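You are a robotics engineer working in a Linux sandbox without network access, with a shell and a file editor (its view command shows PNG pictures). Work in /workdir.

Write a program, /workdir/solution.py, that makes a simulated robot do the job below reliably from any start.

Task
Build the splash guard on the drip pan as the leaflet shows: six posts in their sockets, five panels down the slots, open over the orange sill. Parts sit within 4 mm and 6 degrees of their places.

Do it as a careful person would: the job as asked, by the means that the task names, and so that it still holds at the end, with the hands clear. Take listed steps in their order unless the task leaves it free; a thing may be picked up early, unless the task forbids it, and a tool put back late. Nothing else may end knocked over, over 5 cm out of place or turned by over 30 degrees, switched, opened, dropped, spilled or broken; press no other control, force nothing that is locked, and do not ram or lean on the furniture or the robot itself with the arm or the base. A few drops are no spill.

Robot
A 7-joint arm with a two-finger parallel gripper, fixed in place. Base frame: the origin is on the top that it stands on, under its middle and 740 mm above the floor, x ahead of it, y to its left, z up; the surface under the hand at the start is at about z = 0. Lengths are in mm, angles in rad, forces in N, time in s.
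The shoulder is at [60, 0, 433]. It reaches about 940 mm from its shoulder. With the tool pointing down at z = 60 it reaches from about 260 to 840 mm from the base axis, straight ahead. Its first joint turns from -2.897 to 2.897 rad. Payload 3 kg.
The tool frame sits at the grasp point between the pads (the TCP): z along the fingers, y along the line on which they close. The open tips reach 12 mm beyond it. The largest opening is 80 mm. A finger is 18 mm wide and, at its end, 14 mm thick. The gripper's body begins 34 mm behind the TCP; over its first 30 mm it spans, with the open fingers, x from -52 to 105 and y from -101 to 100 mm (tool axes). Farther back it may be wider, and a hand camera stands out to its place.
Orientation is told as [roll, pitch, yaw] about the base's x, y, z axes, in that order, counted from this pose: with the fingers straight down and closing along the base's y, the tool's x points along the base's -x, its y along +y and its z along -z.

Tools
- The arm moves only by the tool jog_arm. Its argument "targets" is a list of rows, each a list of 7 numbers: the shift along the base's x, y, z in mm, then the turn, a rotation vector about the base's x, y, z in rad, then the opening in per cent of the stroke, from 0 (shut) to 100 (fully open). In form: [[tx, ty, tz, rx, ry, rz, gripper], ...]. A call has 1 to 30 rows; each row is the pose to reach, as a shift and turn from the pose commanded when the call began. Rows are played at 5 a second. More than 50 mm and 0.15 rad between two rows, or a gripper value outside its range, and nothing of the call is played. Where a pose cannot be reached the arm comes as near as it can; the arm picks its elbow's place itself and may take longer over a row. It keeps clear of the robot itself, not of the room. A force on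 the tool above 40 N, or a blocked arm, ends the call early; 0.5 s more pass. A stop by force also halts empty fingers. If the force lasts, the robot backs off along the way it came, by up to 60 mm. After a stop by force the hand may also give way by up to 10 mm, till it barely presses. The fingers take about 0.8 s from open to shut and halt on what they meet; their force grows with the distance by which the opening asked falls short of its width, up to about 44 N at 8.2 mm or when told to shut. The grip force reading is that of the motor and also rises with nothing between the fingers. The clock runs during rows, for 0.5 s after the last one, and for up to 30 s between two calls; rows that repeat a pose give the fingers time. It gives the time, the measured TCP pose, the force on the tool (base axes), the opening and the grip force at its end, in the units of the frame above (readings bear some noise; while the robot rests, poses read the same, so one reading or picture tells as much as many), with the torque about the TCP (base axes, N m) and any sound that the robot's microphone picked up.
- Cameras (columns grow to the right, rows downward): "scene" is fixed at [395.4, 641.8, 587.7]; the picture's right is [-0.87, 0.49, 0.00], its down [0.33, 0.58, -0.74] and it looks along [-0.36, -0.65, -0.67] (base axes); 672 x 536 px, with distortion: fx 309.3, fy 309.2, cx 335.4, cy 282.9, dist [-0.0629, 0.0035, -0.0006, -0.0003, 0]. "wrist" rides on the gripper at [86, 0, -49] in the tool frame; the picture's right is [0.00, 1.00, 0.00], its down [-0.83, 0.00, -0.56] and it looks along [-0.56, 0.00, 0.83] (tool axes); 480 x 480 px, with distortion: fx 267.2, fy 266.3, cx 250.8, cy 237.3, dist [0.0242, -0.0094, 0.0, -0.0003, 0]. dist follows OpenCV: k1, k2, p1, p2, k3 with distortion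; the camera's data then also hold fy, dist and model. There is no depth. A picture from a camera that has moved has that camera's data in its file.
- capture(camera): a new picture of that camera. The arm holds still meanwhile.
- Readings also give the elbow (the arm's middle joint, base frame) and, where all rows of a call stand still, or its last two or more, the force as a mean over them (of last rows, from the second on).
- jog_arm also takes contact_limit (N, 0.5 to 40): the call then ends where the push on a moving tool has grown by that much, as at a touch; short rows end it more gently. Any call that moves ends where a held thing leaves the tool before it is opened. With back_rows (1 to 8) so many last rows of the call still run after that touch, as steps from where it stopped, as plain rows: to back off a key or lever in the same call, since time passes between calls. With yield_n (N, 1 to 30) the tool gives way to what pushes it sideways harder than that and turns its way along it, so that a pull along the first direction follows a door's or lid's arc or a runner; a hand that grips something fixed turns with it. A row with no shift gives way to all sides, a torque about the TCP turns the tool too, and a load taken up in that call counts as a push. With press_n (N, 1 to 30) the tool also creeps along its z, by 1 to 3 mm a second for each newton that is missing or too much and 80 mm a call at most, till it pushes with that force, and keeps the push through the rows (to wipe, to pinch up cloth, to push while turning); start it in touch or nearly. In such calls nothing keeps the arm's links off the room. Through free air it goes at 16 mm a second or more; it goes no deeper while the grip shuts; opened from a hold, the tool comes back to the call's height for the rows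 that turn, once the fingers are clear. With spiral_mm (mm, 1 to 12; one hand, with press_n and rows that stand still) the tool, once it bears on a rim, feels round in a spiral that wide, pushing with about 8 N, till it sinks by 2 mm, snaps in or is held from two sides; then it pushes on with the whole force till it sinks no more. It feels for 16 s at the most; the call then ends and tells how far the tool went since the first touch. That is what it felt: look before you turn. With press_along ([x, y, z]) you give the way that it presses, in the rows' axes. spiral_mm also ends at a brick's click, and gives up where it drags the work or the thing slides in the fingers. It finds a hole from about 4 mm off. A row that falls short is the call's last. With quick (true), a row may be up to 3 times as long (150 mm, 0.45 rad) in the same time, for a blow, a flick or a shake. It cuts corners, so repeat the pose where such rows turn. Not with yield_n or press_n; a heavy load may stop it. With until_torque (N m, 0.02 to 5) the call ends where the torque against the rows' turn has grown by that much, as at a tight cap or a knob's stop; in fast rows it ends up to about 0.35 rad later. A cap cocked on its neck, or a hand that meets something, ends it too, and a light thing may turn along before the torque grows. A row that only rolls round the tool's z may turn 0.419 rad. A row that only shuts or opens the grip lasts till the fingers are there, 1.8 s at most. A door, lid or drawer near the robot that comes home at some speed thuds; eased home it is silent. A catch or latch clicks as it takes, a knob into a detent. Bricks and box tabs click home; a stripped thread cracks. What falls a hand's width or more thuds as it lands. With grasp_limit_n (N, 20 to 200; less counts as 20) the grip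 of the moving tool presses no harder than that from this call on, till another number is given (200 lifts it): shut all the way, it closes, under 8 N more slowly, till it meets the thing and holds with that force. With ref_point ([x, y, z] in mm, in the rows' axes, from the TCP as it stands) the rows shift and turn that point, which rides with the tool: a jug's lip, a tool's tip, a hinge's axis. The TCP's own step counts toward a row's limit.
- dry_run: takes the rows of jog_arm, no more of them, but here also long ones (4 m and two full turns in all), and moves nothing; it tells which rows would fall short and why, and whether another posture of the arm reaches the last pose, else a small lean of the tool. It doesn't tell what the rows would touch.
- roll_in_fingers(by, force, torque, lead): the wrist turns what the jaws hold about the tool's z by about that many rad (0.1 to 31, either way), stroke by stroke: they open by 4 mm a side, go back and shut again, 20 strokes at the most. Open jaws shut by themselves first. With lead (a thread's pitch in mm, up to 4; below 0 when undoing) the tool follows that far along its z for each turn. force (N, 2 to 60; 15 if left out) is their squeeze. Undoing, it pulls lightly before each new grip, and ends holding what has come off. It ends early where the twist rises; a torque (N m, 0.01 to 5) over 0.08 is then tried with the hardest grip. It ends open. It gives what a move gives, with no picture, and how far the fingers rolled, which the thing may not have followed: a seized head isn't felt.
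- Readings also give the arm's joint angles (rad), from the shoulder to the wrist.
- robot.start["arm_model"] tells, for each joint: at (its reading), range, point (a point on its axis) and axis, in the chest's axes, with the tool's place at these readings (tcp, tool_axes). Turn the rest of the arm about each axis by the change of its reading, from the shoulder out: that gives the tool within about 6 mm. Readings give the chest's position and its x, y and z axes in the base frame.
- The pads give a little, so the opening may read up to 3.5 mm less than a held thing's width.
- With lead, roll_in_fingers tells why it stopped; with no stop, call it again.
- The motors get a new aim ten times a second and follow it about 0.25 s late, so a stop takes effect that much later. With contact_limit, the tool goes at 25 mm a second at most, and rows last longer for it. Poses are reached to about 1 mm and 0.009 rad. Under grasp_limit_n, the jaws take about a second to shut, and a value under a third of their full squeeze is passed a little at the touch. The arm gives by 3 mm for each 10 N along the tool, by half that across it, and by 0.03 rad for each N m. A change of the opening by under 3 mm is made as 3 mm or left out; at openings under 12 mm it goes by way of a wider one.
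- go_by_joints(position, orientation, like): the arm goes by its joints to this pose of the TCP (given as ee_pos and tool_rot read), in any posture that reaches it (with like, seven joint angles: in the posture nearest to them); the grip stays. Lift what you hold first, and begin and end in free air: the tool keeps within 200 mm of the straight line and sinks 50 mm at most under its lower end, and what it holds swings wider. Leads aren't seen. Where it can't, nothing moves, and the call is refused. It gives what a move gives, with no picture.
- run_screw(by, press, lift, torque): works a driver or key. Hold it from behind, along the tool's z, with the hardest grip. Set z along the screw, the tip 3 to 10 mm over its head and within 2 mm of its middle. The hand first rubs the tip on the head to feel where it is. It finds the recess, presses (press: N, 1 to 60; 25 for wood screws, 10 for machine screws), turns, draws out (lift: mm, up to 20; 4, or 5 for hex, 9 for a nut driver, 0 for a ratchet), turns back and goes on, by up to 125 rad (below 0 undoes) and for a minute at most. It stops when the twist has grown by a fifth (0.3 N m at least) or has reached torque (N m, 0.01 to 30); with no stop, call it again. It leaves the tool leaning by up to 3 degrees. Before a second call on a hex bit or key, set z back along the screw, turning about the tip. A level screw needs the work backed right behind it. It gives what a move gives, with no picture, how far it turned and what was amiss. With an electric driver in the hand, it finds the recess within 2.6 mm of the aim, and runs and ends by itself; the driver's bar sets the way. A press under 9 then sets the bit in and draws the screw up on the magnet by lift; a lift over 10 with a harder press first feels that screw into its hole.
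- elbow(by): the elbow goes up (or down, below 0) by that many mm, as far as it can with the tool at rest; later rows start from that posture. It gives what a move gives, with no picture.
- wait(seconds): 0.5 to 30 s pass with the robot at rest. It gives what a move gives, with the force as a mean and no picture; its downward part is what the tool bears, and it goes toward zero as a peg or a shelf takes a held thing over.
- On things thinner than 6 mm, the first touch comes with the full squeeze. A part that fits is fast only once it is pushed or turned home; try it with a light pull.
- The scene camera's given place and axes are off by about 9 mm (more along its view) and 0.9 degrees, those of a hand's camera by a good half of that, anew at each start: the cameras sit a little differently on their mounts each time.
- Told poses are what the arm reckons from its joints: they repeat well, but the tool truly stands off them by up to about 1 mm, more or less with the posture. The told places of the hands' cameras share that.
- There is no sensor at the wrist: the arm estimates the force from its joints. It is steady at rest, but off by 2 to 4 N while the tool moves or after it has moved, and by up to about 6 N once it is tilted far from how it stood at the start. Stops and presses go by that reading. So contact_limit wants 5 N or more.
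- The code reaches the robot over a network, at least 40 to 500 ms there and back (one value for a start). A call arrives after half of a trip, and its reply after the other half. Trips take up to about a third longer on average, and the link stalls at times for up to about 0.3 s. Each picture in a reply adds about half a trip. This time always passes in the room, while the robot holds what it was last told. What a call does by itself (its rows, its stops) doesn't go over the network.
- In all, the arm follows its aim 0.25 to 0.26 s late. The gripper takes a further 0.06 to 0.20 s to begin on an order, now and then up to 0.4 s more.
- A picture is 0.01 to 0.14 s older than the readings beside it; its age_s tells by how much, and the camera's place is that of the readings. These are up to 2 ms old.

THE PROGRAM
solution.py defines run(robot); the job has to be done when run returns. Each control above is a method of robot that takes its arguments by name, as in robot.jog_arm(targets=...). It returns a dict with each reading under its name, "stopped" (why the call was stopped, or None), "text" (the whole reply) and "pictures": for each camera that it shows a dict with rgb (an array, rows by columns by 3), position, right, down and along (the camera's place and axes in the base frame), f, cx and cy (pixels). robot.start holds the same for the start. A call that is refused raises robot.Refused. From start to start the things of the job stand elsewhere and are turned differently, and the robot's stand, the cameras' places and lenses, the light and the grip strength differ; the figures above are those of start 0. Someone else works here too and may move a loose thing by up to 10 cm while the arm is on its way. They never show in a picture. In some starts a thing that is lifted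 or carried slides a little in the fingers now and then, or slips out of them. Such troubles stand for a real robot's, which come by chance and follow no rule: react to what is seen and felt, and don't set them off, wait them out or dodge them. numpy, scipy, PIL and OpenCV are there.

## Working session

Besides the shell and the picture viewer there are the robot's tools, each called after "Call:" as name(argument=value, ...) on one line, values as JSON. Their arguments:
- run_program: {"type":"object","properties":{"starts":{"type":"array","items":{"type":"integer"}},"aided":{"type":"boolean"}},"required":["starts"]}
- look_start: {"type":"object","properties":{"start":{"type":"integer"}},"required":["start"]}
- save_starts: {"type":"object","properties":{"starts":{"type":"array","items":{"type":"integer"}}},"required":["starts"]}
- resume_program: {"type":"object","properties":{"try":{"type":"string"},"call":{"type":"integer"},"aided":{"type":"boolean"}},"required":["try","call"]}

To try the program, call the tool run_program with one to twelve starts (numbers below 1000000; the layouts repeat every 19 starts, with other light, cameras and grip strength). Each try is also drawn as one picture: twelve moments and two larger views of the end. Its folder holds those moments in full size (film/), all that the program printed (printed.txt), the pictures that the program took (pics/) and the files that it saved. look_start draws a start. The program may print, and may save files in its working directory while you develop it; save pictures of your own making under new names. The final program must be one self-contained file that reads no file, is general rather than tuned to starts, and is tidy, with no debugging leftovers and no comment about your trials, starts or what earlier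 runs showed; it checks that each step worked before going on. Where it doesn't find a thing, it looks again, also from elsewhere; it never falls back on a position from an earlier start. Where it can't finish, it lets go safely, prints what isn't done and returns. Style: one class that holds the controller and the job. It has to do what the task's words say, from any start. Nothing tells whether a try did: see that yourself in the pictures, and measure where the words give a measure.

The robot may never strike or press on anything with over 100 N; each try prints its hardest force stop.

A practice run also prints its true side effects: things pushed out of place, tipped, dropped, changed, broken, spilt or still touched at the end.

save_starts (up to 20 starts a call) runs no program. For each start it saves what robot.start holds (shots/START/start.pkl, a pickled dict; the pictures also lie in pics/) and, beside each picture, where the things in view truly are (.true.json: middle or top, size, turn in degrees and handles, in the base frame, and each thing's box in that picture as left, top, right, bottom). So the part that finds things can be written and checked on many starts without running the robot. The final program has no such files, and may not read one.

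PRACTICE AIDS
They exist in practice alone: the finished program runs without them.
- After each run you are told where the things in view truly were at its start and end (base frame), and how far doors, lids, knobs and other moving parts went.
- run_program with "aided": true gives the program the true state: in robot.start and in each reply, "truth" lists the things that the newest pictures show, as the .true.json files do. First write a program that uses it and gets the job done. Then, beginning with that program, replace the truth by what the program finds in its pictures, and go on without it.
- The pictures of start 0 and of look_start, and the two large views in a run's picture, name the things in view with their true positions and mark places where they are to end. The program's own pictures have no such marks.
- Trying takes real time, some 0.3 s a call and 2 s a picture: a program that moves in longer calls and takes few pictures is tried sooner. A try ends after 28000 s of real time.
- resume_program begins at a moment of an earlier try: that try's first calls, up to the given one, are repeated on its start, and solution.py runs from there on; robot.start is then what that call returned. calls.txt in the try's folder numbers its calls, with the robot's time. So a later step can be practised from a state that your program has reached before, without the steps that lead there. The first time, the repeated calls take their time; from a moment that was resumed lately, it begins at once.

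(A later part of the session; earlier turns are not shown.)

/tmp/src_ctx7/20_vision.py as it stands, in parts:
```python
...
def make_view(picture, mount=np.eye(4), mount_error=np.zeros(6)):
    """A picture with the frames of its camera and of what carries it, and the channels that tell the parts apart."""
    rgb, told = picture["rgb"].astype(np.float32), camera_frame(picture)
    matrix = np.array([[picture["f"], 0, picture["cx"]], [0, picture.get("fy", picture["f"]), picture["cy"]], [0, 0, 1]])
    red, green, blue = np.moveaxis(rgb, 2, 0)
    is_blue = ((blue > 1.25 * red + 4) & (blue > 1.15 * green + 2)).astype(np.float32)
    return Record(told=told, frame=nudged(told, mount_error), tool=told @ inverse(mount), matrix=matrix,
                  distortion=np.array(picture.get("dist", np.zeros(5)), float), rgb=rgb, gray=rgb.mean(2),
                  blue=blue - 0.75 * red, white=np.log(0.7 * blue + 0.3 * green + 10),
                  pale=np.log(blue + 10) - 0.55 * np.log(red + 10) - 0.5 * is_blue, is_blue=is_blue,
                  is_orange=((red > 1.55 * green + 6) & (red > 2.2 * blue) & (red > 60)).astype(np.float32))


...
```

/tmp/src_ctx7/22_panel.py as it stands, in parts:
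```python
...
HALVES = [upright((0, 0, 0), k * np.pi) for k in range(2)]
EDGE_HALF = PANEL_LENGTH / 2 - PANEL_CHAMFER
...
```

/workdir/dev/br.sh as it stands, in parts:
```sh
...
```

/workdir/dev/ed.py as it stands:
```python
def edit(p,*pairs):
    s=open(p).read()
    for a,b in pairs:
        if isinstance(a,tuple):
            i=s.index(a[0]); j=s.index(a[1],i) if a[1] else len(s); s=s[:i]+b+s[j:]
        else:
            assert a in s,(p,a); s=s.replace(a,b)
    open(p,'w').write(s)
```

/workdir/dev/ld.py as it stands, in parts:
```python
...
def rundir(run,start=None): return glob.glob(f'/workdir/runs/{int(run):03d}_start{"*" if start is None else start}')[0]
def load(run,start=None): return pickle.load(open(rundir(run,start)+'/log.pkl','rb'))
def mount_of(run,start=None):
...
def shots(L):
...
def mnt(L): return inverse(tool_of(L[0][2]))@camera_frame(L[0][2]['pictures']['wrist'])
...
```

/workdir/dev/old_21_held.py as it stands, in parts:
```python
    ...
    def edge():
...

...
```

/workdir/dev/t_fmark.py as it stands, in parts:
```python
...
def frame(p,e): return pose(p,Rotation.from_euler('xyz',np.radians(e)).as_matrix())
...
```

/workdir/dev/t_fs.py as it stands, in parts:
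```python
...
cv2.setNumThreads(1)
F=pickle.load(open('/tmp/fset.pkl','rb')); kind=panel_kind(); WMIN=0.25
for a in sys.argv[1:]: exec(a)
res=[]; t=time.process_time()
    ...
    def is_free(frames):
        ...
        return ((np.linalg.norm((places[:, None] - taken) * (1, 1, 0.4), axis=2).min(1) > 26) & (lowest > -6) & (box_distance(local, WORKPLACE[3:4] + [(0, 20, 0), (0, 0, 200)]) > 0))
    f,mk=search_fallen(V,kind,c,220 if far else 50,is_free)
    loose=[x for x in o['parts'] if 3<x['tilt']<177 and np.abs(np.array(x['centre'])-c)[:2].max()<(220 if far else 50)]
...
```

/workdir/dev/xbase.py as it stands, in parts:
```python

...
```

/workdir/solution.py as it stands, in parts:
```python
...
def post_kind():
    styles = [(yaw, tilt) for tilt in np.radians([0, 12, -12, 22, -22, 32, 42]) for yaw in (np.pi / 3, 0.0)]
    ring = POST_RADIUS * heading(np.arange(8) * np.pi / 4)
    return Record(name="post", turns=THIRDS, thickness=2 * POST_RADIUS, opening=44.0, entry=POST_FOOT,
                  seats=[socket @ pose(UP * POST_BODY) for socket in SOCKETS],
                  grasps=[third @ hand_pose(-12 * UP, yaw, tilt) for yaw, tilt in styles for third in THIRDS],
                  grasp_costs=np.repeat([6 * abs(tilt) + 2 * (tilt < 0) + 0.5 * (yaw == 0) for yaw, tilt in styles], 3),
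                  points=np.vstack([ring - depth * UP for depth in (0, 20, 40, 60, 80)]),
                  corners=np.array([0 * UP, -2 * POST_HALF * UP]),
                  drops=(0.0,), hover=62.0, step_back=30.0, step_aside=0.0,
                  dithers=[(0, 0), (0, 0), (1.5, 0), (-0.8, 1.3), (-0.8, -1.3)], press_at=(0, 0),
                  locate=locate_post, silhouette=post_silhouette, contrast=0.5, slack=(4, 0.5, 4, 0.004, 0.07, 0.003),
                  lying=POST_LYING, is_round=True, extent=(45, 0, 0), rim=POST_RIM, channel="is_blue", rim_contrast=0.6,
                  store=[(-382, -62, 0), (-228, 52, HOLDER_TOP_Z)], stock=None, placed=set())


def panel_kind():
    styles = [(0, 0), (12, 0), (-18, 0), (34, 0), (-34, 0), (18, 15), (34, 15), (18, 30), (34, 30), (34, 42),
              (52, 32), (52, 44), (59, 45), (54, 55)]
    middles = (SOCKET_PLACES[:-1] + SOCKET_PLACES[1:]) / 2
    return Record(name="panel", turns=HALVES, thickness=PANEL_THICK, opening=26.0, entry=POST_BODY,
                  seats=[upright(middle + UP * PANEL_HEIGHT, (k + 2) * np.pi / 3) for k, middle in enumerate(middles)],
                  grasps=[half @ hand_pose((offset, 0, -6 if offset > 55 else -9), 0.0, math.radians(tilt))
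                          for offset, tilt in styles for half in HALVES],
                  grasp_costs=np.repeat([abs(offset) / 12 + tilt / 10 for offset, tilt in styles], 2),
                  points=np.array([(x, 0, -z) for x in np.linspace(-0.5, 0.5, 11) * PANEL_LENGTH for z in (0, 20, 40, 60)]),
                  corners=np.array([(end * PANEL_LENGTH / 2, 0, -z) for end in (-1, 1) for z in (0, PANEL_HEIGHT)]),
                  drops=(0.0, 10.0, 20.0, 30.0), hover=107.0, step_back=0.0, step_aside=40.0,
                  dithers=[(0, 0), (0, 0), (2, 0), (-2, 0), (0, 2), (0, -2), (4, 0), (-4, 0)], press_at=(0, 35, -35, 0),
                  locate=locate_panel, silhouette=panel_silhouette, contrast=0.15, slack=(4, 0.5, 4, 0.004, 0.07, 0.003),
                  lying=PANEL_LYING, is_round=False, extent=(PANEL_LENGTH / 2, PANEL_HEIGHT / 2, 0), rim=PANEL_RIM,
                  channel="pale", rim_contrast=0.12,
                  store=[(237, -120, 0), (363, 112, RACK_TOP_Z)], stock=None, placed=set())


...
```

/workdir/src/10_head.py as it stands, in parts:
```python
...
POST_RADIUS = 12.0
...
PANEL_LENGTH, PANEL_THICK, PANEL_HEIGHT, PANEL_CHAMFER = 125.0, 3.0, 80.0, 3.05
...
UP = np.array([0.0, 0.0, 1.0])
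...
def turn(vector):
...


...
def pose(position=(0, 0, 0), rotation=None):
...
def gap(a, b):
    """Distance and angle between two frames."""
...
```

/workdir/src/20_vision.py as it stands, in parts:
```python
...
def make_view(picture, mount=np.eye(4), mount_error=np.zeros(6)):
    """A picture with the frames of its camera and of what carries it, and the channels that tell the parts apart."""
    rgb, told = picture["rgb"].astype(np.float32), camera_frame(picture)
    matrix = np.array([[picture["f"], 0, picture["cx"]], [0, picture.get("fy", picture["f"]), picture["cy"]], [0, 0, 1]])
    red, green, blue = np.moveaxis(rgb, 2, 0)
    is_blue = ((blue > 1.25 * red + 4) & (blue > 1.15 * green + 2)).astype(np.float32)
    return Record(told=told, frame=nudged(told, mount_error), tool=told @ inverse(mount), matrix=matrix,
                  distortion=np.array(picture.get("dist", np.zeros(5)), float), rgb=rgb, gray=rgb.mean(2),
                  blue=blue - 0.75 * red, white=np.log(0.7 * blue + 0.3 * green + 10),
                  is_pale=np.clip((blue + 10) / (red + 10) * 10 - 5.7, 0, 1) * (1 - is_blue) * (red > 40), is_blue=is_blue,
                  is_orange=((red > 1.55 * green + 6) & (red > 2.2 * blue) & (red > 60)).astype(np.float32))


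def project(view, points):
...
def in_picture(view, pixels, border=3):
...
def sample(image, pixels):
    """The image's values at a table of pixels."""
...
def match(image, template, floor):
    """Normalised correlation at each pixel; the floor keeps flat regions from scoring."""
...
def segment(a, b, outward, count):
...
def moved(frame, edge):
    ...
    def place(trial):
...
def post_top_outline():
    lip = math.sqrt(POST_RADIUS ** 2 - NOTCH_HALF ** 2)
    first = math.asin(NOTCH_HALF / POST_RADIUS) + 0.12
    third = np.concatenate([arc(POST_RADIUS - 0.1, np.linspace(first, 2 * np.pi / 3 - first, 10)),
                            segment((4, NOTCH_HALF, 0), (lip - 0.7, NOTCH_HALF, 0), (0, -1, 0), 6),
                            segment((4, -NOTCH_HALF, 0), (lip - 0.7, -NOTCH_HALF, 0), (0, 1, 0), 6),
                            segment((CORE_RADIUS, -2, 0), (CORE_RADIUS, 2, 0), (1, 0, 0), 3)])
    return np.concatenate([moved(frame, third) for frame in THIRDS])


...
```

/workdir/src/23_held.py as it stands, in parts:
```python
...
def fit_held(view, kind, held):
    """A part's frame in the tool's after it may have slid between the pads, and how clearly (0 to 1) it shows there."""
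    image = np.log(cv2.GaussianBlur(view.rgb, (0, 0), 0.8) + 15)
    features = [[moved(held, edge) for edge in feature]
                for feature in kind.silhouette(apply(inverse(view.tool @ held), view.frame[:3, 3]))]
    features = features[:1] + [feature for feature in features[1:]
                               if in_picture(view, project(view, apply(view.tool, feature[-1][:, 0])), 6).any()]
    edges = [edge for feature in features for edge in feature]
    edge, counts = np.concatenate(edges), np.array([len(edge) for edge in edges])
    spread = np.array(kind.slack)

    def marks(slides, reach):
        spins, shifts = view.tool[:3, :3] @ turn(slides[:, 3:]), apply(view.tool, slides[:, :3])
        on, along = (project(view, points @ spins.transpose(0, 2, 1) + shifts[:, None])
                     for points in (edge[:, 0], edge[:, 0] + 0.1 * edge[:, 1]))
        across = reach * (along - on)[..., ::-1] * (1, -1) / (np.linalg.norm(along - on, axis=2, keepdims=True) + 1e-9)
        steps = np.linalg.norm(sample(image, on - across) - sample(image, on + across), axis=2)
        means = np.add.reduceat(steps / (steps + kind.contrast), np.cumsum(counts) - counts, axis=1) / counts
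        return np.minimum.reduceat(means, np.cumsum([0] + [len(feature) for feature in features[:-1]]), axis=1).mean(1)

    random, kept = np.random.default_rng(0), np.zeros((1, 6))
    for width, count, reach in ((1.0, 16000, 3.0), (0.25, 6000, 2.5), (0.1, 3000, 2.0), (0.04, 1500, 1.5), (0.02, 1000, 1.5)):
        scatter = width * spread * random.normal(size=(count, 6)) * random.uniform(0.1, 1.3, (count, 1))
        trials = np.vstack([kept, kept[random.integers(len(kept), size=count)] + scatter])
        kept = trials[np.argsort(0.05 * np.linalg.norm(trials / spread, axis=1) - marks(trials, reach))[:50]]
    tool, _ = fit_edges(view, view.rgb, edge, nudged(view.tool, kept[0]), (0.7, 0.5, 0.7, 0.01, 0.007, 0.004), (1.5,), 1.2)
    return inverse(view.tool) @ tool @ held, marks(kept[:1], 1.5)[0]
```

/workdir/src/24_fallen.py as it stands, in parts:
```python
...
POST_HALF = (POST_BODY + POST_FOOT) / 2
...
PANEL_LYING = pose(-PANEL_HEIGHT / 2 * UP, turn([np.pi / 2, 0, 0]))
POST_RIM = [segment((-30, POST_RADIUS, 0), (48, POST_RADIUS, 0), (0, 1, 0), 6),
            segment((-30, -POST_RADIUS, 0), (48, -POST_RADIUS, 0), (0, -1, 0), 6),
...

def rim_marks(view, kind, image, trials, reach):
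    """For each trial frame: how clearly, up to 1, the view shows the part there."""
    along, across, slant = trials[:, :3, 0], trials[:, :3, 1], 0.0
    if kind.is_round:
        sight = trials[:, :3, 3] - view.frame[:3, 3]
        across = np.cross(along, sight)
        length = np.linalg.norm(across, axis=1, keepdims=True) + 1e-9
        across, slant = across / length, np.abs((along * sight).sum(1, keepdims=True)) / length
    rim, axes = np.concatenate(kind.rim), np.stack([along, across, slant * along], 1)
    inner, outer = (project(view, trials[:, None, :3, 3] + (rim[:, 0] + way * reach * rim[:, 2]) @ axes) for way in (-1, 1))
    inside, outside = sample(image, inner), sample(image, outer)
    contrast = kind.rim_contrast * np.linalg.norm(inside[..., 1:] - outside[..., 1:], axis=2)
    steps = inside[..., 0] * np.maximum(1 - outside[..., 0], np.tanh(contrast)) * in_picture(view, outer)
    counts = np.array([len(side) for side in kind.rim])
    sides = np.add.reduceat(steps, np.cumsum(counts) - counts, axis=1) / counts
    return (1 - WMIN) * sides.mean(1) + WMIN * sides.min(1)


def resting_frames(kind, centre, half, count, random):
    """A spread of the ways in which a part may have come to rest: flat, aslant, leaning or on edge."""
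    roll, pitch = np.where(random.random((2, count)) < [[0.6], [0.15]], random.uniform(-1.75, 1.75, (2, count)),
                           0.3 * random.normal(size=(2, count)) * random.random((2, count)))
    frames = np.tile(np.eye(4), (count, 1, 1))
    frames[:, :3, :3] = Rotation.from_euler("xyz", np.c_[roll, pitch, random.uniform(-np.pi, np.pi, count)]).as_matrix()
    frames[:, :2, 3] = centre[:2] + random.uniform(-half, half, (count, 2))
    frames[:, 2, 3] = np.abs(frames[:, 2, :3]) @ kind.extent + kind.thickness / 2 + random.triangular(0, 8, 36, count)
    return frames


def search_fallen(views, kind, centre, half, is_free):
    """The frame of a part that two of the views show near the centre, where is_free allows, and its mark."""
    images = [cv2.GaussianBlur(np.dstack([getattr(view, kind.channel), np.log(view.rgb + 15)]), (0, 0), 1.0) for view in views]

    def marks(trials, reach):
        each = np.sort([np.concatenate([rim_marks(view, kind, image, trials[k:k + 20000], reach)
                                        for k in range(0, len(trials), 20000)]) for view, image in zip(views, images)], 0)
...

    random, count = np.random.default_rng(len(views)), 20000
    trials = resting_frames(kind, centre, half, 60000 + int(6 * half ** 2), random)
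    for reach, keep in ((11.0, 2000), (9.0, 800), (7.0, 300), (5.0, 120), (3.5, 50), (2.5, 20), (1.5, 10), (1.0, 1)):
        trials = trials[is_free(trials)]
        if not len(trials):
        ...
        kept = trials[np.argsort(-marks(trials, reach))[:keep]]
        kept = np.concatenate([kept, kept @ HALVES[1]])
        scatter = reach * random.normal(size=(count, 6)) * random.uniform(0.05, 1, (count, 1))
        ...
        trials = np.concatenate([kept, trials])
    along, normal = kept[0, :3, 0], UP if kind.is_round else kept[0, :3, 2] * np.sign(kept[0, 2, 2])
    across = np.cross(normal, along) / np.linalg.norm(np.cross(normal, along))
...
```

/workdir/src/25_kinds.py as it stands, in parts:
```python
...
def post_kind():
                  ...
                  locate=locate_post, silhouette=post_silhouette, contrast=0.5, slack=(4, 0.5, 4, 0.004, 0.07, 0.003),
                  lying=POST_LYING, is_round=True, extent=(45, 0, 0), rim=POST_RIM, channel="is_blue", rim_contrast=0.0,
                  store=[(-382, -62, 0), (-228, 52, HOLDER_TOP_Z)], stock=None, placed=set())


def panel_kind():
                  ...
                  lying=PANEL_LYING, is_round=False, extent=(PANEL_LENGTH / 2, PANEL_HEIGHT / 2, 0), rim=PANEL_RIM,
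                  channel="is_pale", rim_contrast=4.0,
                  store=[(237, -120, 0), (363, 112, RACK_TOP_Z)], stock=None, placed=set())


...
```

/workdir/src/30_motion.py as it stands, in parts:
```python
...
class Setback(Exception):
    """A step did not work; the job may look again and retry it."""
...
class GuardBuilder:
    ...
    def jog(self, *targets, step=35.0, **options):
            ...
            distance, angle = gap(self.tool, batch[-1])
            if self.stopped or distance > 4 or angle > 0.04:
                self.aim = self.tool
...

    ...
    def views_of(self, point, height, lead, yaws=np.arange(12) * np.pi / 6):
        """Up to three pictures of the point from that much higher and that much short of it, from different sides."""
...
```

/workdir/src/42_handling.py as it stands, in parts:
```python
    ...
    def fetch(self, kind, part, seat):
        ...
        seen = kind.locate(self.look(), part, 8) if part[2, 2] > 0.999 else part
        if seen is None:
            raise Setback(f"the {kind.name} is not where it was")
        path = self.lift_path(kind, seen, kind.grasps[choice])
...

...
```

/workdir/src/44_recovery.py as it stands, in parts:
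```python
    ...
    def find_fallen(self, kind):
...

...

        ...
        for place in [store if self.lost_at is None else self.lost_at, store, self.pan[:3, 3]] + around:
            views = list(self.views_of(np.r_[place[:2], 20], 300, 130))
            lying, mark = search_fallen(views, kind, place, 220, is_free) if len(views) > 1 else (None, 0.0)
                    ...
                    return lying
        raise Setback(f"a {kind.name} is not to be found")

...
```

```bash
cd /workdir && cp /tmp/24_old.py src/24_fallen.py && python3 - <<'EOF'
exec(open('/workdir/dev/ed.py').read())
edit('/workdir/src/20_vision.py',
("is_pale=np.clip((blue + 10) / (red + 10) * 10 - 5.7, 0, 1) * (1 - is_blue) * (red > 40), is_blue=is_blue,",
"pale=np.log(blue + 10) - 0.55 * np.log(red + 10) - 0.5 * is_blue, is_blue=is_blue,"))
edit('/workdir/src/25_kinds.py',('channel="is_blue", rim_contrast=0.0','channel="is_blue", rim_contrast=0.6'),('channel="is_pale", rim_contrast=4.0','channel="pale", rim_contrast=0.12'))
edit('/workdir/src/24_fallen.py',
(('def rim_marks(','def resting_frames'),
'''def rim_pixels(view, kind, trials, points):
    """For each trial frame: where the view shows these points of a part that lies there."""
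    along, across, slant = trials[:, :3, 0], trials[:, :3, 1], 0.0
    if kind.is_round:
        sight = trials[:, :3, 3] - view.frame[:3, 3]
        across = np.cross(along, sight)
        length = np.linalg.norm(across, axis=1, keepdims=True) + 1e-9
        across, slant = across / length, np.abs((along * sight).sum(1, keepdims=True)) / length
    return project(view, trials[:, None, :3, 3] + points @ np.stack([along, across, slant * along], 1))


def rim_marks(view, kind, image, trials, reach):
    """For each trial frame: how much, up to 1, the part's colour stands out from what is that far round its rim."""
    rim = np.concatenate(kind.rim)
    inner, outer = (rim_pixels(view, kind, trials, rim[:, 0] + way * reach * rim[:, 2]) for way in (-1, 1))
    steps = np.tanh((sample(image, inner) - sample(image, outer)) / kind.rim_contrast) * in_picture(view, outer)
    sides = edge_means(steps, kind.rim)
    return 0.75 * sides.mean(1) + 0.25 * sides.min(1)


def rim_sharpness(view, kind, trials):
    """For each trial frame and each side of the rim: how clearly, up to 1, an edge of any colour runs there."""
    image, rim = np.log(cv2.GaussianBlur(view.rgb, (0, 0), 0.9) + 15), np.concatenate(kind.rim)
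    on = rim_pixels(view, kind, trials, rim[:, 0])
    along = rim_pixels(view, kind, trials, rim[:, 0] + rim[:, 1]) - on
    along *= 2 / (np.linalg.norm(along, axis=2, keepdims=True) + 1e-9)
    across, sides = along[..., ::-1] * (1, -1), []
    for shift in np.linspace(-1.25, 1.25, 11):
        over, beside = (np.linalg.norm(sample(image, on + shift * across + way) - sample(image, on + shift * across - way), axis=2)
                        for way in (across, along))
        sides.append(edge_means(np.tanh(np.maximum(over - beside, 0) / 0.12) * in_picture(view, on), kind.rim))
    return np.max(sides, 0)


'''),
(("    for reach, keep in","        kept = np.concatenate([kept, kept @"),
'''    for reach, keep in STAGES:
        trials = trials[is_free(trials)]
        if not len(trials):
            return None, 0.0
        trials = trials[np.argsort(-marks(trials, reach))[:10 * count]]
        cells = np.round(np.c_[trials[:, :3, 3], 50 * np.abs(trials[:, :3, 0]), 50 * np.abs(trials[:, :3, 2]) * (not kind.is_round)] / CELL)
        kept = trials[np.sort(np.unique(cells, axis=0, return_index=True)[1])[:keep]]
'''),
(("    along, normal = kept[0",None),
'''    sharpness = np.sort([rim_sharpness(view, kind, kept) for view in views], 0)
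    verdicts = WP * marks(kept, 3.0) + (1 - WP) * (0.5 * sharpness[-2] + 0.5 * sharpness[-3:].mean(0)).min(1)
    best = kept[verdicts.argmax()]
    along, normal = best[:3, 0], UP if kind.is_round else best[:3, 2] * np.sign(best[2, 2])
    across = np.cross(normal, along) / np.linalg.norm(np.cross(normal, along))
    return pose(best[:3, 3], np.c_[along, across, np.cross(along, across)]), verdicts.max()


'''),
("(0, 1, 0), 6),\n    segment((PANEL_LENGTH / 2, -36, 0), (PANEL_LENGTH / 2, 36, 0), (1, 0, 0), 4))]","(0, 1, 0), 7),\n    segment((PANEL_LENGTH / 2, -36, 0), (PANEL_LENGTH / 2, 36, 0), (1, 0, 0), 5))]"))
edit('/workdir/src/23_held.py',
("    edge, counts = np.concatenate(edges), np.array([len(edge) for edge in edges])\n    spread = np.array(kind.slack)","    edge, spread = np.concatenate(edges), np.array(kind.slack)"),
("np.add.reduceat(steps / (steps + kind.contrast), np.cumsum(counts) - counts, axis=1) / counts","edge_means(steps / (steps + kind.contrast), edges)"))
EOF
sed -n 75,200p src/20_vision.py
```

```text
    """The best local maxima, as (row, column)."""
    score, found = score.copy(), []
    while len(found) < most and score.max() > least:
        row, column = np.unravel_index(score.argmax(), score.shape)
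        found.append((row, column))
        cv2.circle(score, (int(column), int(row)), int(spacing), -1, -1)
    return found


def outline(points, tangents, outwards):
    """Samples of an edge: where it is, how it runs and which way leads from its bright side to its dark side."""
    return np.stack(np.broadcast_arrays(points, tangents, outwards), -2).reshape(-1, 3, 3).astype(float)


def segment(a, b, outward, count):
    a, b = np.asarray(a, float), np.asarray(b, float)
    return outline(a + np.outer((np.arange(count) + 0.5) / count, b - a), (b - a) / np.linalg.norm(b - a), outward)


def arc(radius, angles, height=0.0):
    return outline(radius * heading(angles) + UP * height, heading(np.asarray(angles) + np.pi / 2), heading(angles))


def moved(frame, edge):
    edge = edge @ frame[:3, :3].T
    edge[:, 0] += frame[:3, 3]
    return edge


def find_edges(view, image, edge, reach, contrast):
    """Where the picture shows each sample of the edge: pixels, normals and which were found.

    In an image of several channels any change of colour counts, whichever side is the brighter.
    """
    pixels = project(view, edge[:, 0])
    run = project(view, edge[:, 0] + 0.1 * edge[:, 1]) - pixels
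    normals = run[:, ::-1] * (1, -1) / (np.linalg.norm(run, axis=1, keepdims=True) + 1e-9)
    side = ((project(view, edge[:, 0] + 0.1 * edge[:, 2]) - pixels) * normals).sum(1, keepdims=True)
    normals = np.where(side < 0, -normals, normals)
    offsets = np.arange(-reach - 1.5, reach + 1.6, 0.25)
    profile = sample(image, pixels[:, None] + offsets[:, None] * normals[:, None])
    drop = -4 * ndimage.gaussian_filter1d(profile, 2.5, axis=1, order=1, mode="nearest")
    if image.ndim == 3:
        drop = np.sqrt((drop ** 2).mean(2))
    best = 6 + (drop * (1 - 0.4 * (offsets / reach) ** 2))[:, 6:-6].argmax(1)
    rows = np.arange(len(edge))
    for _ in range(3):
        best += (drop[rows, best + 1] > drop[rows, best]).astype(int) - (drop[rows, best - 1] > drop[rows, best])
    before, peak, after = drop[rows, best - 1], drop[rows, best], drop[rows, best + 1]
    offset = offsets[best] + 0.25 * np.clip(0.5 * (before - after) / np.minimum(before - 2 * peak + after, -1e-6), -1, 1)
    pixels = pixels + offset[:, None] * normals
    return pixels, normals, (peak > contrast) & (np.abs(offset) < reach) & in_picture(view, pixels)


def fit_edges(view, image, edge, frame, spread, reaches, contrast=2.0):
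    """Moves the frame till its edge lies on the picture's.

    spread tells how far each of its six freedoms is expected to be off. Returns the frame and, for each
    sample of the edge, whether the picture bears it out.
    """
    spread = np.r_[spread, 0.3]
    change = np.zeros(7)
    for reach in reaches:
        pixels, normals, found = find_edges(view, image, moved(nudged(frame, change * spread), edge), reach, contrast)

        def misses(trial):
            seen = project(view, apply(nudged(frame, trial * spread), edge[:, 0]))
            return ((seen - pixels) * normals).sum(1) + trial[6] * spread[6]

        def residuals(trial):
            miss = misses(trial)[found] / 0.5
            scale = max(reach / 2, 1.0)
            return np.r_[np.sign(miss) * scale * np.sqrt(np.log1p((miss / scale) ** 2)), trial]

        change = least_squares(residuals, change, max_nfev=12).x
    return nudged(frame, change * spread), found & (np.abs(misses(change)) < 0.9)


# ---------------------------------------------------------------- the pan
# Its frame lies in the middle of the rim's plane; socket k is at k * 60 degrees, the sill between sockets 5 and 0.

SOCKETS = [upright(SOCKET_CIRCLE * heading(k * np.pi / 3), k * np.pi / 3) for k in range(6)]
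SOCKET_PLACES = np.array([socket[:3, 3] for socket in SOCKETS])
DISC_SAMPLES = 32
DISCS = np.concatenate([moved(socket, arc(DISC_RADIUS, np.arange(DISC_SAMPLES) * 2 * np.pi / DISC_SAMPLES))
                        for socket in SOCKETS])


def disc_scores(view, grid, step):
    """How much each grid point looks like a white disc with a dark hole."""
    flat, covered = rectify(view, np.log(view.gray + 10), grid)
    radius = np.linalg.norm(plan_grid(pose(), 16, 16, step), axis=2)
    template = cv2.GaussianBlur(((radius < DISC_RADIUS) & (radius > 7)).astype(np.float32), (0, 0), 1.5 / step)
    return match(flat, template, 0.12) * covered


def sill_scores(view, frame):
    """For each side of the pan, the share of it that is orange."""
    shares = np.linspace(0.25, 0.75, 9)[:, None, None]
    points = SOCKET_PLACES * (1 - shares) + np.roll(SOCKET_PLACES, 1, 0) * shares + 10 * UP
    pixels = project(view, apply(frame, points))
    return (sample(cv2.dilate(view.is_orange, np.ones((3, 3))), pixels) * in_picture(view, pixels)).mean(0)


def search_pan(view, centre, half, slack, with_posts=False):
    """The pan's rough frame from its sockets, or the posts in them, and its sill; or None."""
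    step = 2.0
    grid = plan_grid(pose((centre[0], centre[1], RIM_Z)), half, half, step)
    score = disc_scores(view, grid, step)
    found = [(grid[spot], score[spot]) for spot in peaks(score, 20 / step, 0.3, 40)]
    if with_posts:
        tops = spot_post_tops(view, (centre[0], centre[1], RIM_Z + POST_BODY), half, 16, 1.5)
        found += [(top[:3, 3] - POST_BODY * UP, mark) for top, mark in tops]
    if len(found) < 3:
        return None
    places, marks = map(np.array, zip(*found))
    best, best_mark = None, 0.0
    for a in places:
        for b in places[np.abs(np.linalg.norm(places - a, axis=1) - SOCKET_CIRCLE) < slack]:
            yaw = math.atan2(*(b - a)[1::-1]) - 2 * np.pi / 3
            frame = upright((a + b) / 2 - SOCKET_CIRCLE * math.cos(np.pi / 6) * heading(yaw + np.pi / 6), yaw)
            distances = np.linalg.norm(apply(frame, SOCKET_PLACES)[:, None] - places, axis=2)
            near, nearest = distances.min(1) < 1.5 * slack, distances.argmin(1)
            if near.sum() < 3:
                continue
            frame = align(SOCKET_PLACES[near], places[nearest[near]])
```

```bash
cd /workdir && python3 - <<'EOF'
exec(open('/workdir/dev/ed.py').read())
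edit('/workdir/src/20_vision.py',
("def find_edges(",'''def edge_means(values, edges):
    """From rows of values for the samples of all the edges, the mean over each edge."""
    counts = np.array([len(edge) for edge in edges])
    return np.add.reduceat(values, np.cumsum(counts) - counts, axis=1) / counts


def find_edges('''))
edit('/workdir/dev/t_fs.py',("WMIN=0.25\n","CELL=30; WP=0.4; STAGES=((11.0, 2000), (9.0, 800), (7.0, 300), (5.0, 120), (3.5, 60), (2.5, 30), (1.5, 20), (1.0, 12))\n"))
EOF
(python3 dev/t_fs.py CELL=30 & python3 dev/t_fs.py CELL=60; wait)
```

```text
['CELL=30'] 5.7s each
 true : 30_36@11F:0.92/2 30_36@17C:1.00/1 31_21@10F:1.00/2 31_21@31C:1.00/2 32_34@11F:0.70/5 32_34@17C:0.81/5 34_21@156F:1.00/1 34_21@248F:0.99/2 34_21@254C:1.00/1 35_44@290F:0.54/61 35_44@298F:0.50/65 35_44@305F:0.62/5 35_44@315F:0.38/23 35_44@357F:0.57/4 35_44@368C:0.78/2
 false: 58F:0.38 75F:0.40 94C:0.37 102F:0.40 108C:0.40 114F:0.35 140F:0.36 146C:0.44 152F:0.37 167F:0.33 184F:0.32 196F:0.36 210C:0.37 216F:0.33 229F:0.40 321F:0.46 327C:0.39 339F:0.41 345C:0.39
['CELL=60'] 6.0s each
 true : 30_36@11F:0.92/1 30_36@17C:1.00/1 31_21@10F:1.00/2 31_21@31C:1.00/2 32_34@11F:0.64/3 32_34@17C:0.76/3 34_21@156F:1.00/1 34_21@248F:0.99/2 34_21@254C:1.00/1 35_44@290F:0.53/61 35_44@298F:0.57/65 35_44@305F:0.61/7 35_44@315F:0.52/9 35_44@357F:0.57/8 35_44@368C:0.70/6
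 false: 58F:0.31 75F:0.36 94C:0.31 102F:0.48 108C:0.38 114F:0.42 140F:0.36 146C:0.41 152F:0.38 167F:0.39 184F:0.35 196F:0.39 210C:0.37 216F:0.35 229F:0.38 321F:0.35 327C:0.37 339F:0.40 345C:0.39
```

```bash
cd /workdir && python3 - <<'EOF'
exec(open('/workdir/dev/ed.py').read())
edit('/workdir/src/24_fallen.py',
(('def rim_marks(','def resting_frames'),
'''def rim_colour(view, kind, image, trials, reach):
    """For each trial frame and each side of the rim: how much, up to 1, the part's colour stands out there."""
    rim = np.concatenate(kind.rim)
    inner, outer = (rim_pixels(view, kind, trials, rim[:, 0] + way * reach * rim[:, 2]) for way in (-1, 1))
    steps = np.tanh((sample(image, inner) - sample(image, outer)) / kind.rim_contrast)
    return edge_means(steps * in_picture(view, outer), kind.rim)


def rim_sharpness(view, kind, image, trials, reach):
    """For each trial frame and each side of the rim: how clearly, up to 1, an edge of any colour runs there."""
    rim = np.concatenate(kind.rim)
    on = rim_pixels(view, kind, trials, rim[:, 0])
    along = rim_pixels(view, kind, trials, rim[:, 0] + rim[:, 1]) - on
    along *= reach / (np.linalg.norm(along, axis=2, keepdims=True) + 1e-9)
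    over, beside = (np.linalg.norm(sample(image, on + way) - sample(image, on - way), axis=2)
                    for way in (along[..., ::-1] * (1, -1), along))
    return edge_means(np.tanh(np.maximum(over - beside, 0) / CS) * in_picture(view, on), kind.rim)


'''),
(("    images = [cv2","    random, count"),
'''    images = {rim_colour: [cv2.GaussianBlur(getattr(view, kind.channel), (0, 0), 1.0) for view in views],
              rim_sharpness: [np.log(cv2.GaussianBlur(view.rgb, (0, 0), 0.9) + 15) for view in views]}

    def marks(test, trials, reach, strictness):
        """The test's outcome in the best views; the stricter, the more the worst side counts."""
        sides = np.sort([np.concatenate([test(view, kind, image, trials[k:k + 20000], reach) for k in range(0, len(trials), 20000)])
                         for view, image in zip(views, images[test])], 0)
        sides = 0.5 * sides[-2] + 0.5 * np.maximum(sides[-3:], 0).mean(0)
        return (1 - strictness) * sides.mean(1) + strictness * sides.min(1)

    def verdicts(trials, reach, strictness):
        if reach > RS:
            return marks(rim_colour, trials, reach, 0.25)
        return WP * marks(rim_colour, trials, max(reach, 3), 0.25) + (1 - WP) * marks(rim_sharpness, trials, max(reach, RM), strictness)

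'''),
("np.argsort(-marks(trials, reach))","np.argsort(-verdicts(trials, reach, ST))"),
(("    sharpness = np.sort","    along, normal = best"),
'''    final = verdicts(kept, 2.5, 1.0)
    best = kept[final.argmax()]
'''),("verdicts.max()","final.max()"))
edit('/workdir/dev/t_fs.py',("CELL=30;","CS=0.15; RS=5; RM=1.5; ST=0.5; CELL=40;"))
EOF
(python3 dev/t_fs.py RS=5 & python3 dev/t_fs.py RS=7 ST=0.7; wait)
```

```text
['RS=5'] 7.4s each
 true : 30_36@11F:0.92/1 30_36@17C:1.00/1 31_21@10F:1.00/3 31_21@31C:1.00/1 32_34@11F:0.61/4 32_34@17C:0.76/4 34_21@156F:1.00/2 34_21@248F:0.98/1 34_21@254C:1.00/1 35_44@290F:0.60/6 35_44@298F:0.62/1 35_44@305F:0.66/3 35_44@315F:0.88/2 35_44@357F:0.60/1 35_44@368C:0.79/2
 false: 58F:0.51 75F:0.41 94C:0.35 102F:0.57 108C:0.57 114F:0.44 140F:0.48 146C:0.41 152F:0.39 167F:0.51 184F:0.45 196F:0.43 210C:0.39 216F:0.58 229F:0.42 321F:0.53 327C:0.48 339F:0.53 345C:0.52
['RS=7', 'ST=0.7'] 7.9s each
 true : 30_36@11F:0.92/1 30_36@17C:1.00/2 31_21@10F:1.00/1 31_21@31C:1.00/2 32_34@11F:0.57/5 32_34@17C:0.78/1 34_21@156F:1.00/1 34_21@248F:0.98/1 34_21@254C:1.00/1 35_44@290F:0.55/12 35_44@298F:0.72/3 35_44@305F:0.66/1 35_44@315F:0.88/2 35_44@357F:0.59/5 35_44@368C:0.75/1
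 false: 58F:0.53 75F:0.50 94C:0.39 102F:0.66 108C:0.57 114F:0.53 140F:0.48 146C:0.47 152F:0.47 167F:0.56 184F:0.45 196F:0.51 210C:0.38 216F:0.61 229F:0.58 321F:0.58 327C:0.53 339F:0.59 345C:0.50
```

```bash
cd /workdir && python3 - <<'EOF'
exec(open('/workdir/dev/ed.py').read())
edit('/workdir/src/24_fallen.py',
(("POST_RIM = [","def rim_pixels"),
'''POST_RIM = [segment((-30, POST_RADIUS, 0), (48, POST_RADIUS, 0), (0, 1, 0), 18),
            segment((-30, -POST_RADIUS, 0), (48, -POST_RADIUS, 0), (0, -1, 0), 18),
            segment((POST_HALF, -5, 11), (POST_HALF, 5, 11), (1, 0, 0), 6),
            np.concatenate([segment((-50, 7, -4), (-41, 7, -8), (0, 1, 0), 6),
                            segment((-50, -7, -4), (-41, -7, -8), (0, -1, 0), 6),
                            segment((-POST_HALF, -2, -4), (-POST_HALF, 2, -4), (-1, 0, 0), 3)])]
PANEL_RIM = [moved(half, side) for half in HALVES for side in (
    segment((-EDGE_HALF, PANEL_HEIGHT / 2, 0), (EDGE_HALF, PANEL_HEIGHT / 2, 0), (0, 1, 0), 18),
    segment((PANEL_LENGTH / 2, -36, 0), (PANEL_LENGTH / 2, 36, 0), (1, 0, 0), 12))]


'''),
('''    rim = np.concatenate(kind.rim)
    inner, outer''','''    sides = [side[1::3] for side in kind.rim]
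    rim = np.concatenate(sides)
    inner, outer'''),
("in_picture(view, outer), kind.rim)","in_picture(view, outer), sides)"),
("random, count = np.random.default_rng(len(views)), 20000","random = np.random.default_rng(len(views))"),
("    for reach, keep in STAGES:\n","    for reach, keep, count in STAGES:\n"),
("[:10 * count]]","[:100 * keep]]"))
edit('/workdir/dev/t_fs.py',(("STAGES=","\nfor a"),"STAGES=((11.0, 2000, 20000), (9.0, 800, 20000), (7.0, 300, 12000), (5.0, 120, 8000), (3.5, 60, 6000), (2.5, 30, 5000), (1.5, 15, 4000), (1.0, 8, 1))"))
EOF
(python3 dev/t_fs.py RS=5 & python3 dev/t_fs.py RS=5 CS=0.2 WP=0.3; wait)
```

```text
['RS=5'] 5.9s each
 true : 30_36@11F:0.92/1 30_36@17C:1.00/1 31_21@10F:1.00/2 31_21@31C:1.00/1 32_34@11F:0.54/6 32_34@17C:0.77/1 34_21@156F:1.00/2 34_21@248F:0.98/1 34_21@254C:1.00/1 35_44@290F:0.50/15 35_44@298F:0.45/16 35_44@305F:0.63/1 35_44@315F:0.66/2 35_44@357F:0.46/168 35_44@368C:0.73/1
 false: 58F:0.35 75F:0.39 94C:0.36 102F:0.54 108C:0.48 114F:0.45 140F:0.44 146C:0.42 152F:0.44 167F:0.53 184F:0.41 196F:0.36 210C:0.38 216F:0.50 229F:0.50 321F:0.54 327C:0.54 339F:0.51 345C:0.44
['RS=5', 'CS=0.2', 'WP=0.3'] 5.9s each
 true : 30_36@11F:0.91/1 30_36@17C:1.00/1 31_21@10F:1.00/2 31_21@31C:1.00/1 32_34@11F:0.53/139 32_34@17C:0.73/1 34_21@156F:1.00/2 34_21@248F:0.98/3 34_21@254C:1.00/1 35_44@290F:0.42/19 35_44@298F:0.40/12 35_44@305F:0.58/5 35_44@315F:0.65/3 35_44@357F:0.44/167 35_44@368C:0.73/2
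 false: 58F:0.41 75F:0.37 94C:0.42 102F:0.54 108C:0.55 114F:0.50 140F:0.50 146C:0.48 152F:0.46 167F:0.60 184F:0.49 196F:0.32 210C:0.40 216F:0.56 229F:0.54 321F:0.59 327C:0.56 339F:0.55 345C:0.36
```

```bash
cd /workdir && python3 - <<'EOF'
exec(open('/workdir/dev/ed.py').read())
edit('/workdir/src/24_fallen.py',
('''        sides = 0.5 * sides[-2] + 0.5 * np.maximum(sides[-3:], 0).mean(0)
        return (1 - strictness) * sides.mean(1) + strictness * sides.min(1)
''','''        each = np.sort((1 - strictness) * sides.mean(2) + strictness * sides.min(2), 0)
        return 0.5 * each[-2] + 0.5 * np.maximum(each[-3:], 0).mean(0)
'''),
('''        sides = np.sort([np.concatenate([test(view, kind, image, trials[k:k + 20000], reach) for k in range(0, len(trials), 20000)])
                         for view, image in zip(views, images[test])], 0)
''','''        sides = np.array([np.vstack([test(view, kind, image, trials[k:k + 20000], reach) for k in range(0, len(trials), 20000)])
                          for view, image in zip(views, images[test])])
'''))
edit('/workdir/dev/t_fs.py',(("STAGES=","\nfor a"),"STAGES=tuple((r,k,20000) for r,k in ((11.0, 2000), (9.0, 1000), (7.0, 500), (5.0, 200), (3.5, 80), (2.5, 30), (1.5, 15), (1.0, 8)))"))
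EOF
(python3 dev/t_fs.py RS=5 & python3 dev/t_fs.py RS=5 ST=0.25 CS=0.12; wait)
```

```text
['RS=5', 'ST=0.25', 'CS=0.12'] 9.9s each
 true : 30_36@11F:0.92/3 30_36@17C:1.00/2 31_21@10F:1.00/1 31_21@31C:1.00/2 32_34@11F:0.58/2 32_34@17C:0.75/1 34_21@156F:1.00/0 34_21@248F:0.98/2 34_21@254C:1.00/1 35_44@290F:0.48/65 35_44@298F:0.44/5 35_44@305F:0.60/2 35_44@315F:0.70/4 35_44@357F:0.61/2 35_44@368C:0.74/1
 false: 58F:0.32 75F:0.32 94C:0.39 102F:0.53 108C:0.50 114F:0.34 140F:0.49 146C:0.37 152F:0.42 167F:0.55 184F:0.38 196F:0.36 210C:0.33 216F:0.56 229F:0.37 321F:0.39 327C:0.40 339F:0.36 345C:0.37
['RS=5'] 10.2s each
 true : 30_36@11F:0.92/1 30_36@17C:1.00/1 31_21@10F:1.00/1 31_21@31C:1.00/1 32_34@11F:0.52/2 32_34@17C:0.73/1 34_21@156F:1.00/1 34_21@248F:0.98/2 34_21@254C:1.00/1 35_44@290F:0.43/67 35_44@298F:0.44/4 35_44@305F:0.56/1 35_44@315F:0.67/2 35_44@357F:0.58/2 35_44@368C:0.73/2
 false: 58F:0.50 75F:0.30 94C:0.38 102F:0.50 108C:0.49 114F:0.42 140F:0.48 146C:0.35 152F:0.43 167F:0.52 184F:0.41 196F:0.35 210C:0.36 216F:0.53 229F:0.36 321F:0.36 327C:0.41 339F:0.50 345C:0.38
```

```bash
cd /workdir && python3 - <<'EOF'
exec(open('/workdir/dev/ed.py').read())
edit('/workdir/src/24_fallen.py',
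("/ CS)","/ 0.12)"),
(("def search_fallen(",None),
'''def search_fallen(views, kind, centre, half, is_free, random):
    """The frame of a part that two of the views show near the centre, where is_free allows, and its mark."""
    images = {rim_colour: [cv2.GaussianBlur(getattr(view, kind.channel), (0, 0), 1.0) for view in views],
              rim_sharpness: [np.log(cv2.GaussianBlur(view.rgb, (0, 0), 0.9) + 15) for view in views]}
    count = 20000

    def outcome(test, trials, reach, strictness=0.25):
        """How the test turns out in the best views; the stricter, the more the worst side counts."""
        sides = np.array([np.vstack([test(view, kind, image, trials[k:k + count], reach) for k in range(0, len(trials), count)])
                          for view, image in zip(views, images[test])])
        each = np.sort((1 - strictness) * sides.mean(2) + strictness * sides.min(2), 0)
        return 0.5 * each[-2] + 0.5 * np.maximum(each[-3:], 0).mean(0)

    def marks(trials, reach, strictness=0.25):
        colour = outcome(rim_colour, trials, max(reach, 3.0))
        return colour if reach > 5 else 0.4 * colour + 0.6 * outcome(rim_sharpness, trials, max(reach, 1.5), strictness)

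    trials = resting_frames(kind, centre, half, 60000 + int(6 * half ** 2), random)
    for reach, keep in ((11.0, 2000), (9.0, 1000), (7.0, 500), (5.0, 200), (3.5, 80), (2.5, 30), (1.5, 15), (1.0, 8)):
        trials = trials[is_free(trials)]
        if not len(trials):
            return None, 0.0
        trials = trials[np.argsort(-marks(trials, reach))[:100 * keep]]
        cells = np.c_[trials[:, :3, 3] / 50, np.abs(trials[:, :3, 0]), np.abs(trials[:, :3, 2]) * (not kind.is_round)]
        kept = trials[np.sort(np.unique(np.round(1.25 * cells), axis=0, return_index=True)[1])[:keep]]
        kept = np.concatenate([kept, kept @ HALVES[1]])
        scatter = reach * random.normal(size=(count, 6)) * random.uniform(0.05, 1, (count, 1))
        trials = kept[random.integers(len(kept), size=count)]
        trials[:, :3, :3] = trials[:, :3, :3] @ turn(scatter[:, 3:] * (0.025, 0.018, 0.015))
        trials[:, :3, 3] += 0.8 * scatter[:, :3]
        trials = np.concatenate([kept, trials])
    final = marks(kept, 2.5, 1.0)
    best = kept[final.argmax()]
    along, normal = best[:3, 0], UP if kind.is_round else best[:3, 2] * np.sign(best[2, 2])
    across = np.cross(normal, along) / np.linalg.norm(np.cross(normal, along))
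    return pose(best[:3, 3], np.c_[along, across, np.cross(along, across)]), final.max()


'''))
edit('/workdir/src/44_recovery.py',
(("            views = list(self.views_of(np.r_","        raise Setback(f\"a {kind.name} is not to be found"),
'''            yaws = (np.arange(12) + self.random.random()) * np.pi / 6
            views = list(self.views_of(np.r_[place[:2], 20], 300, 130, yaws))
            lying, mark = search_fallen(views, kind, place, 220, is_free, self.random) if len(views) > 1 else (None, 0.0)
            for least, height in ((0.4, 210), (0.42, 240)):
                if mark > least:
                    close = list(self.views_of(lying[:3, 3], height, 110, yaws + least))
                    lying, mark = search_fallen(close + views[:3 - len(close)], kind, lying[:3, 3], 70, is_free, self.random)
                    if mark > 0.6:
                        return lying
'''))
edit('/workdir/src/44_recovery.py',
("for least, height in ((0.4, 210), (0.42, 240)):\n                if mark > least:\n                    close = list(self.views_of(lying[:3, 3], height, 110, yaws + least))",
 "for turned in (0.0, np.pi / 12):\n                if mark > 0.4:\n                    close = list(self.views_of(lying[:3, 3], 210, 110, yaws + turned))"))
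edit('/workdir/src/30_motion.py',("if self.stopped or distance > 4 or angle > 0.04:","if self.stopped or distance > (7 if options else 4) or angle > 0.04:"))
edit('/workdir/src/42_handling.py',
('''        if seen is None:
            raise Setback(f"the {kind.name} is not where it was")''','''        if seen is None or (kind is self.panels and gap(seen, part)[1] > 0.05):
            raise Setback(f"the {kind.name} does not stand as it seemed to")'''))
edit('/workdir/dev/t_fs.py',("220 if far else 50,is_free)","220 if far else 50,is_free,np.random.default_rng(0))"))
EOF
cat > /tmp/t4.py <<'EOF'
exec(open('/workdir/dev/ld.py').read())
import time
kind=post_kind()
for run,st,ns,c in ((20,31,(110,136),(755,380)),(12,6,(95,99),(554,160)),(20,28,(13,33),(700,300))):
    L=load(run,st); S=shots(L); m=(mnt(L),mount_of(run,st)); ns=[min(S,key=lambda k:abs(k-n)) for n in ns]
    V=[make_view(S[n][0],*m) for n in ns]; t=time.process_time()
    known=np.array([x['centre'] for n in ns for x in (S[n][3] or []) if 'post' in x['name'] and x['tilt']<3]+[(0,0,999)])
    f,mk=search_fallen(V,kind,np.array(c,float),200,lambda F:(F[:,2,3]>-3)&(np.linalg.norm(F[:,None,:3,3]-known,axis=2).min(1)>30),np.random.default_rng(0)); t=time.process_time()-t
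    T=[(x['centre'],x['tilt'],x['yaw']) for n in ns for x in (S[n][3] or []) if 'post' in x['name'] and x['tilt']>3][:1]
    print(st,ns,f'{t:.1f}s',T,f[:3,3].round(1),np.degrees(Rotation.from_matrix(f[:3,:3]).as_euler('xyz')).round(1),round(mk,2))
for run,st,o in ((28,6,(12,6)),(29,31,(20,31))):
    L=load(run,st); S=shots(L); m=(mnt(load(*o)),mount_of(*o))
    import re
    for l in [l for l in open(rundir(run,st)+'/printed.txt') if l.startswith('search_fallen')][:2]:
        g=re.match(r'search_fallen@(\d+) n=(\d) \((\[.*?\])',l); ns=[x for x in S if x<=int(g[1])][-int(g[2]):]
        V=[make_view(S[n][0],*m) for n in ns]
        known=np.array([x['centre'] for n in ns for x in (S[n][3] or []) if 'post' in x['name'] and x['tilt']<3]+[(0,0,999)])
        f,mk=search_fallen(V,kind,np.array(eval(g[3])),70,lambda F:(F[:,2,3]>-3)&(np.linalg.norm(F[:,None,:3,3]-known,axis=2).min(1)>30),np.random.default_rng(0))
        print(l.strip()[:150],'\n   ->',f[:3,3].round(1),np.degrees(Rotation.from_matrix(f[:3,:3]).as_euler('xyz')).round(1),round(mk,2))
EOF
python3 /tmp/t4.py
```

```text
31 [110, 136] 8.3s [([843.0, 420.0, 18.0], 95, 97.0)] [849.6 420.3  14.2] [ 0.   3.6 24. ] 0.79
6 [95, 99] 7.6s [([615.0, 94.0, 20.0], 90, -117.0)] [561.5 -12.6  39.6] [-0.  -5.6 68.8] 0.7
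28 [13, 33] 7.6s [] [544.1 133.   25.4] [  0.  -18.8 -65. ] 0.34
search_fallen@57 n=3 ([614.4, 94.7, 21.6], [0.0, -2.2, -24.1]) mark 0.73 truth ([615.0, 94.0, 20.0], 90, -117.0) 
   -> [615.9  92.3  20.3] [  0.    4.4 -28.6] 0.78
search_fallen@63 n=3 ([615.8, 93.3, 21.4], [0.0, 2.0, -26.3]) mark 0.92 truth ([615.0, 94.0, 20.0], 90, -117.0) 
   -> [617.3  92.9  21.7] [ -0.    2.3 -26.7] 0.93
search_fallen@17 n=3 ([845.7, 419.8, 18.1], [0.0, 5.7, 25.2]) mark 0.74 truth ([843.0, 420.0, 18.0], 95, 97.0) 
   -> [847.6 419.6  17.9] [ 0.   6.  24.9] 0.79
search_fallen@17 n=3 ([846.1, 420.0, 17.6], [-0.0, 5.6, 24.9]) mark 0.75 truth ([843.0, 420.0, 18.0], 95, 97.0) 
   -> [847.6 419.9  17.3] [ 0.   5.1 24.8] 0.79
```

```bash
cd /workdir && python3 dev/mk.py 35 59 231 drops="[('panel',4,100,0,20)]" | tail -1
```

```text
RESUME=((387.0, -58.0, -135.0),(362.0, -56.0, -58.0),[2.6477, 3.7782, 4.1632, -0.0025, -0.0034, 0.0067],[1, 2, 0, 3, 5, 4],[1, 0, 4, 2])
```

Call:
resume_program(try="035_start59", call=231, aided=true)

```text
start 59: the program ran to its end; ended at 574 s after 166 calls; force stops 0; side effects: none; picture: runs/036_start59/film.png
truly, at the start (base frame, mm): hexagonal drip pan middle [361.0, -56.0, 27.0], turned -59.0 degrees; slotted corner post middle [614.0, 239.0, 60.0], turned -135.0 degrees; slotted corner post middle [568.0, 193.0, 60.0], turned -110.0 degrees; slotted corner post middle [522.0, 147.0, 60.0], turned -85.0 degrees; slotted corner post middle [677.0, 175.0, 60.0], turned -60.0 degrees; slotted corner post middle [631.0, 129.0, 60.0], turned -35.0 degrees; slotted corner post middle [585.0, 83.0, 60.0], turned -10.0 degrees; guard panel middle [105.0, -199.0, 48.0], turned -135.0 degrees; guard panel middle [139.0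, -233.0, 48.0], turned -135.0 degrees; guard panel middle [172.0, -267.0, 48.0], turned -135.0 degrees; guard panel middle [206.0, -301.0, 48.0], turned -135.0 degrees; guard panel middle [240.0, -335.0, 48.0], turned -135.0 degrees; rumpled yellow t-shirt middle [735.0, 372.0, 36.0], its own corners (two of the hem, then the upper outer ends) [[792.0, 428.0, 2.0], [748.0, 369.0, 2.0], [637.0, 404.0, 1.0], [833.0, 352.0, 1.0]], the middle of its top edge [668.0, 323.0, 5.0], 19% lying open
truly, at the end (base frame, mm): hexagonal drip pan middle [362.0, -56.0, 27.0], turned -58.0 degrees; slotted corner post middle [227.0, -60.0, 66.0], turned 62.0 degrees; slotted corner post middle [298.0, -174.0, 66.0], turned 2.0 degrees; slotted corner post middle [433.0, -171.0, 66.0], turned -178.0 degrees; slotted corner post middle [291.0, 59.0, 66.0], turned -118.0 degrees; slotted corner post middle [426.0, 63.0, 66.0], turned -58.0 degrees; slotted corner post middle [497.0, -52.0, 66.0], turned -118.0 degrees; guard panel middle [357.0, 60.0, 72.0], turned 2.0 degrees; guard panel middle [461.0, 6.0, 72.0], turned -58.0 degrees; guard panel middle [259.0, -1.0, 72.0], turned 62.0 degrees; guard panel middle [364.0, -173.0, 72.0], turned 1.0 degrees; guard panel middle [465.0, -112.0, 72.0], turned -118.0 degrees; splash guard kit board middle [387.0, -58.0, 14.0], turned -135.0 degrees; splash guard leaflet middle [577.0, -247.0, 133.0], turned -135.0 degrees
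```

```bash
cd /workdir && sh dev/br.sh $(ls runs | tail -1) | head -30
```

```text
=== 036_start59
survey_rack@8 1; ODD 20 ['heard: thud']
Setback: DEV DROP.
survey_rack@30 1; locate_panel@36 NONE
Setback: the panel does not stand as it seemed to.
survey_rack@44 1; locate_panel@50 NONE
Setback: the panel does not stand as it seemed to.
survey_rack@58 1; search_fallen@64 n=3 ([110.0, -276.4, 70.5], [89.7, -0.3, 44.7]) mark 0.79 truth []
search_fallen@78 n=3 ([109.7, -276.0, 65.8], [-88.2, -0.0, -135.5]) mark 0.64 truth []
99a The splash guard is built.
```

```bash
cd /workdir && python3 dev/mk.py 35 43 219 drops="[('panel',4,100,-60,10)]" | tail -1
```

```text
RESUME=((333.0, -315.0, -180.0),(335.0, -185.0, 97.0),[4.1374, -2.4137, -1.6147, 0.0039, 0.0049, -0.004],[4, 3, 5, 2, 0, 1],[3, 4, 2, 1])
```

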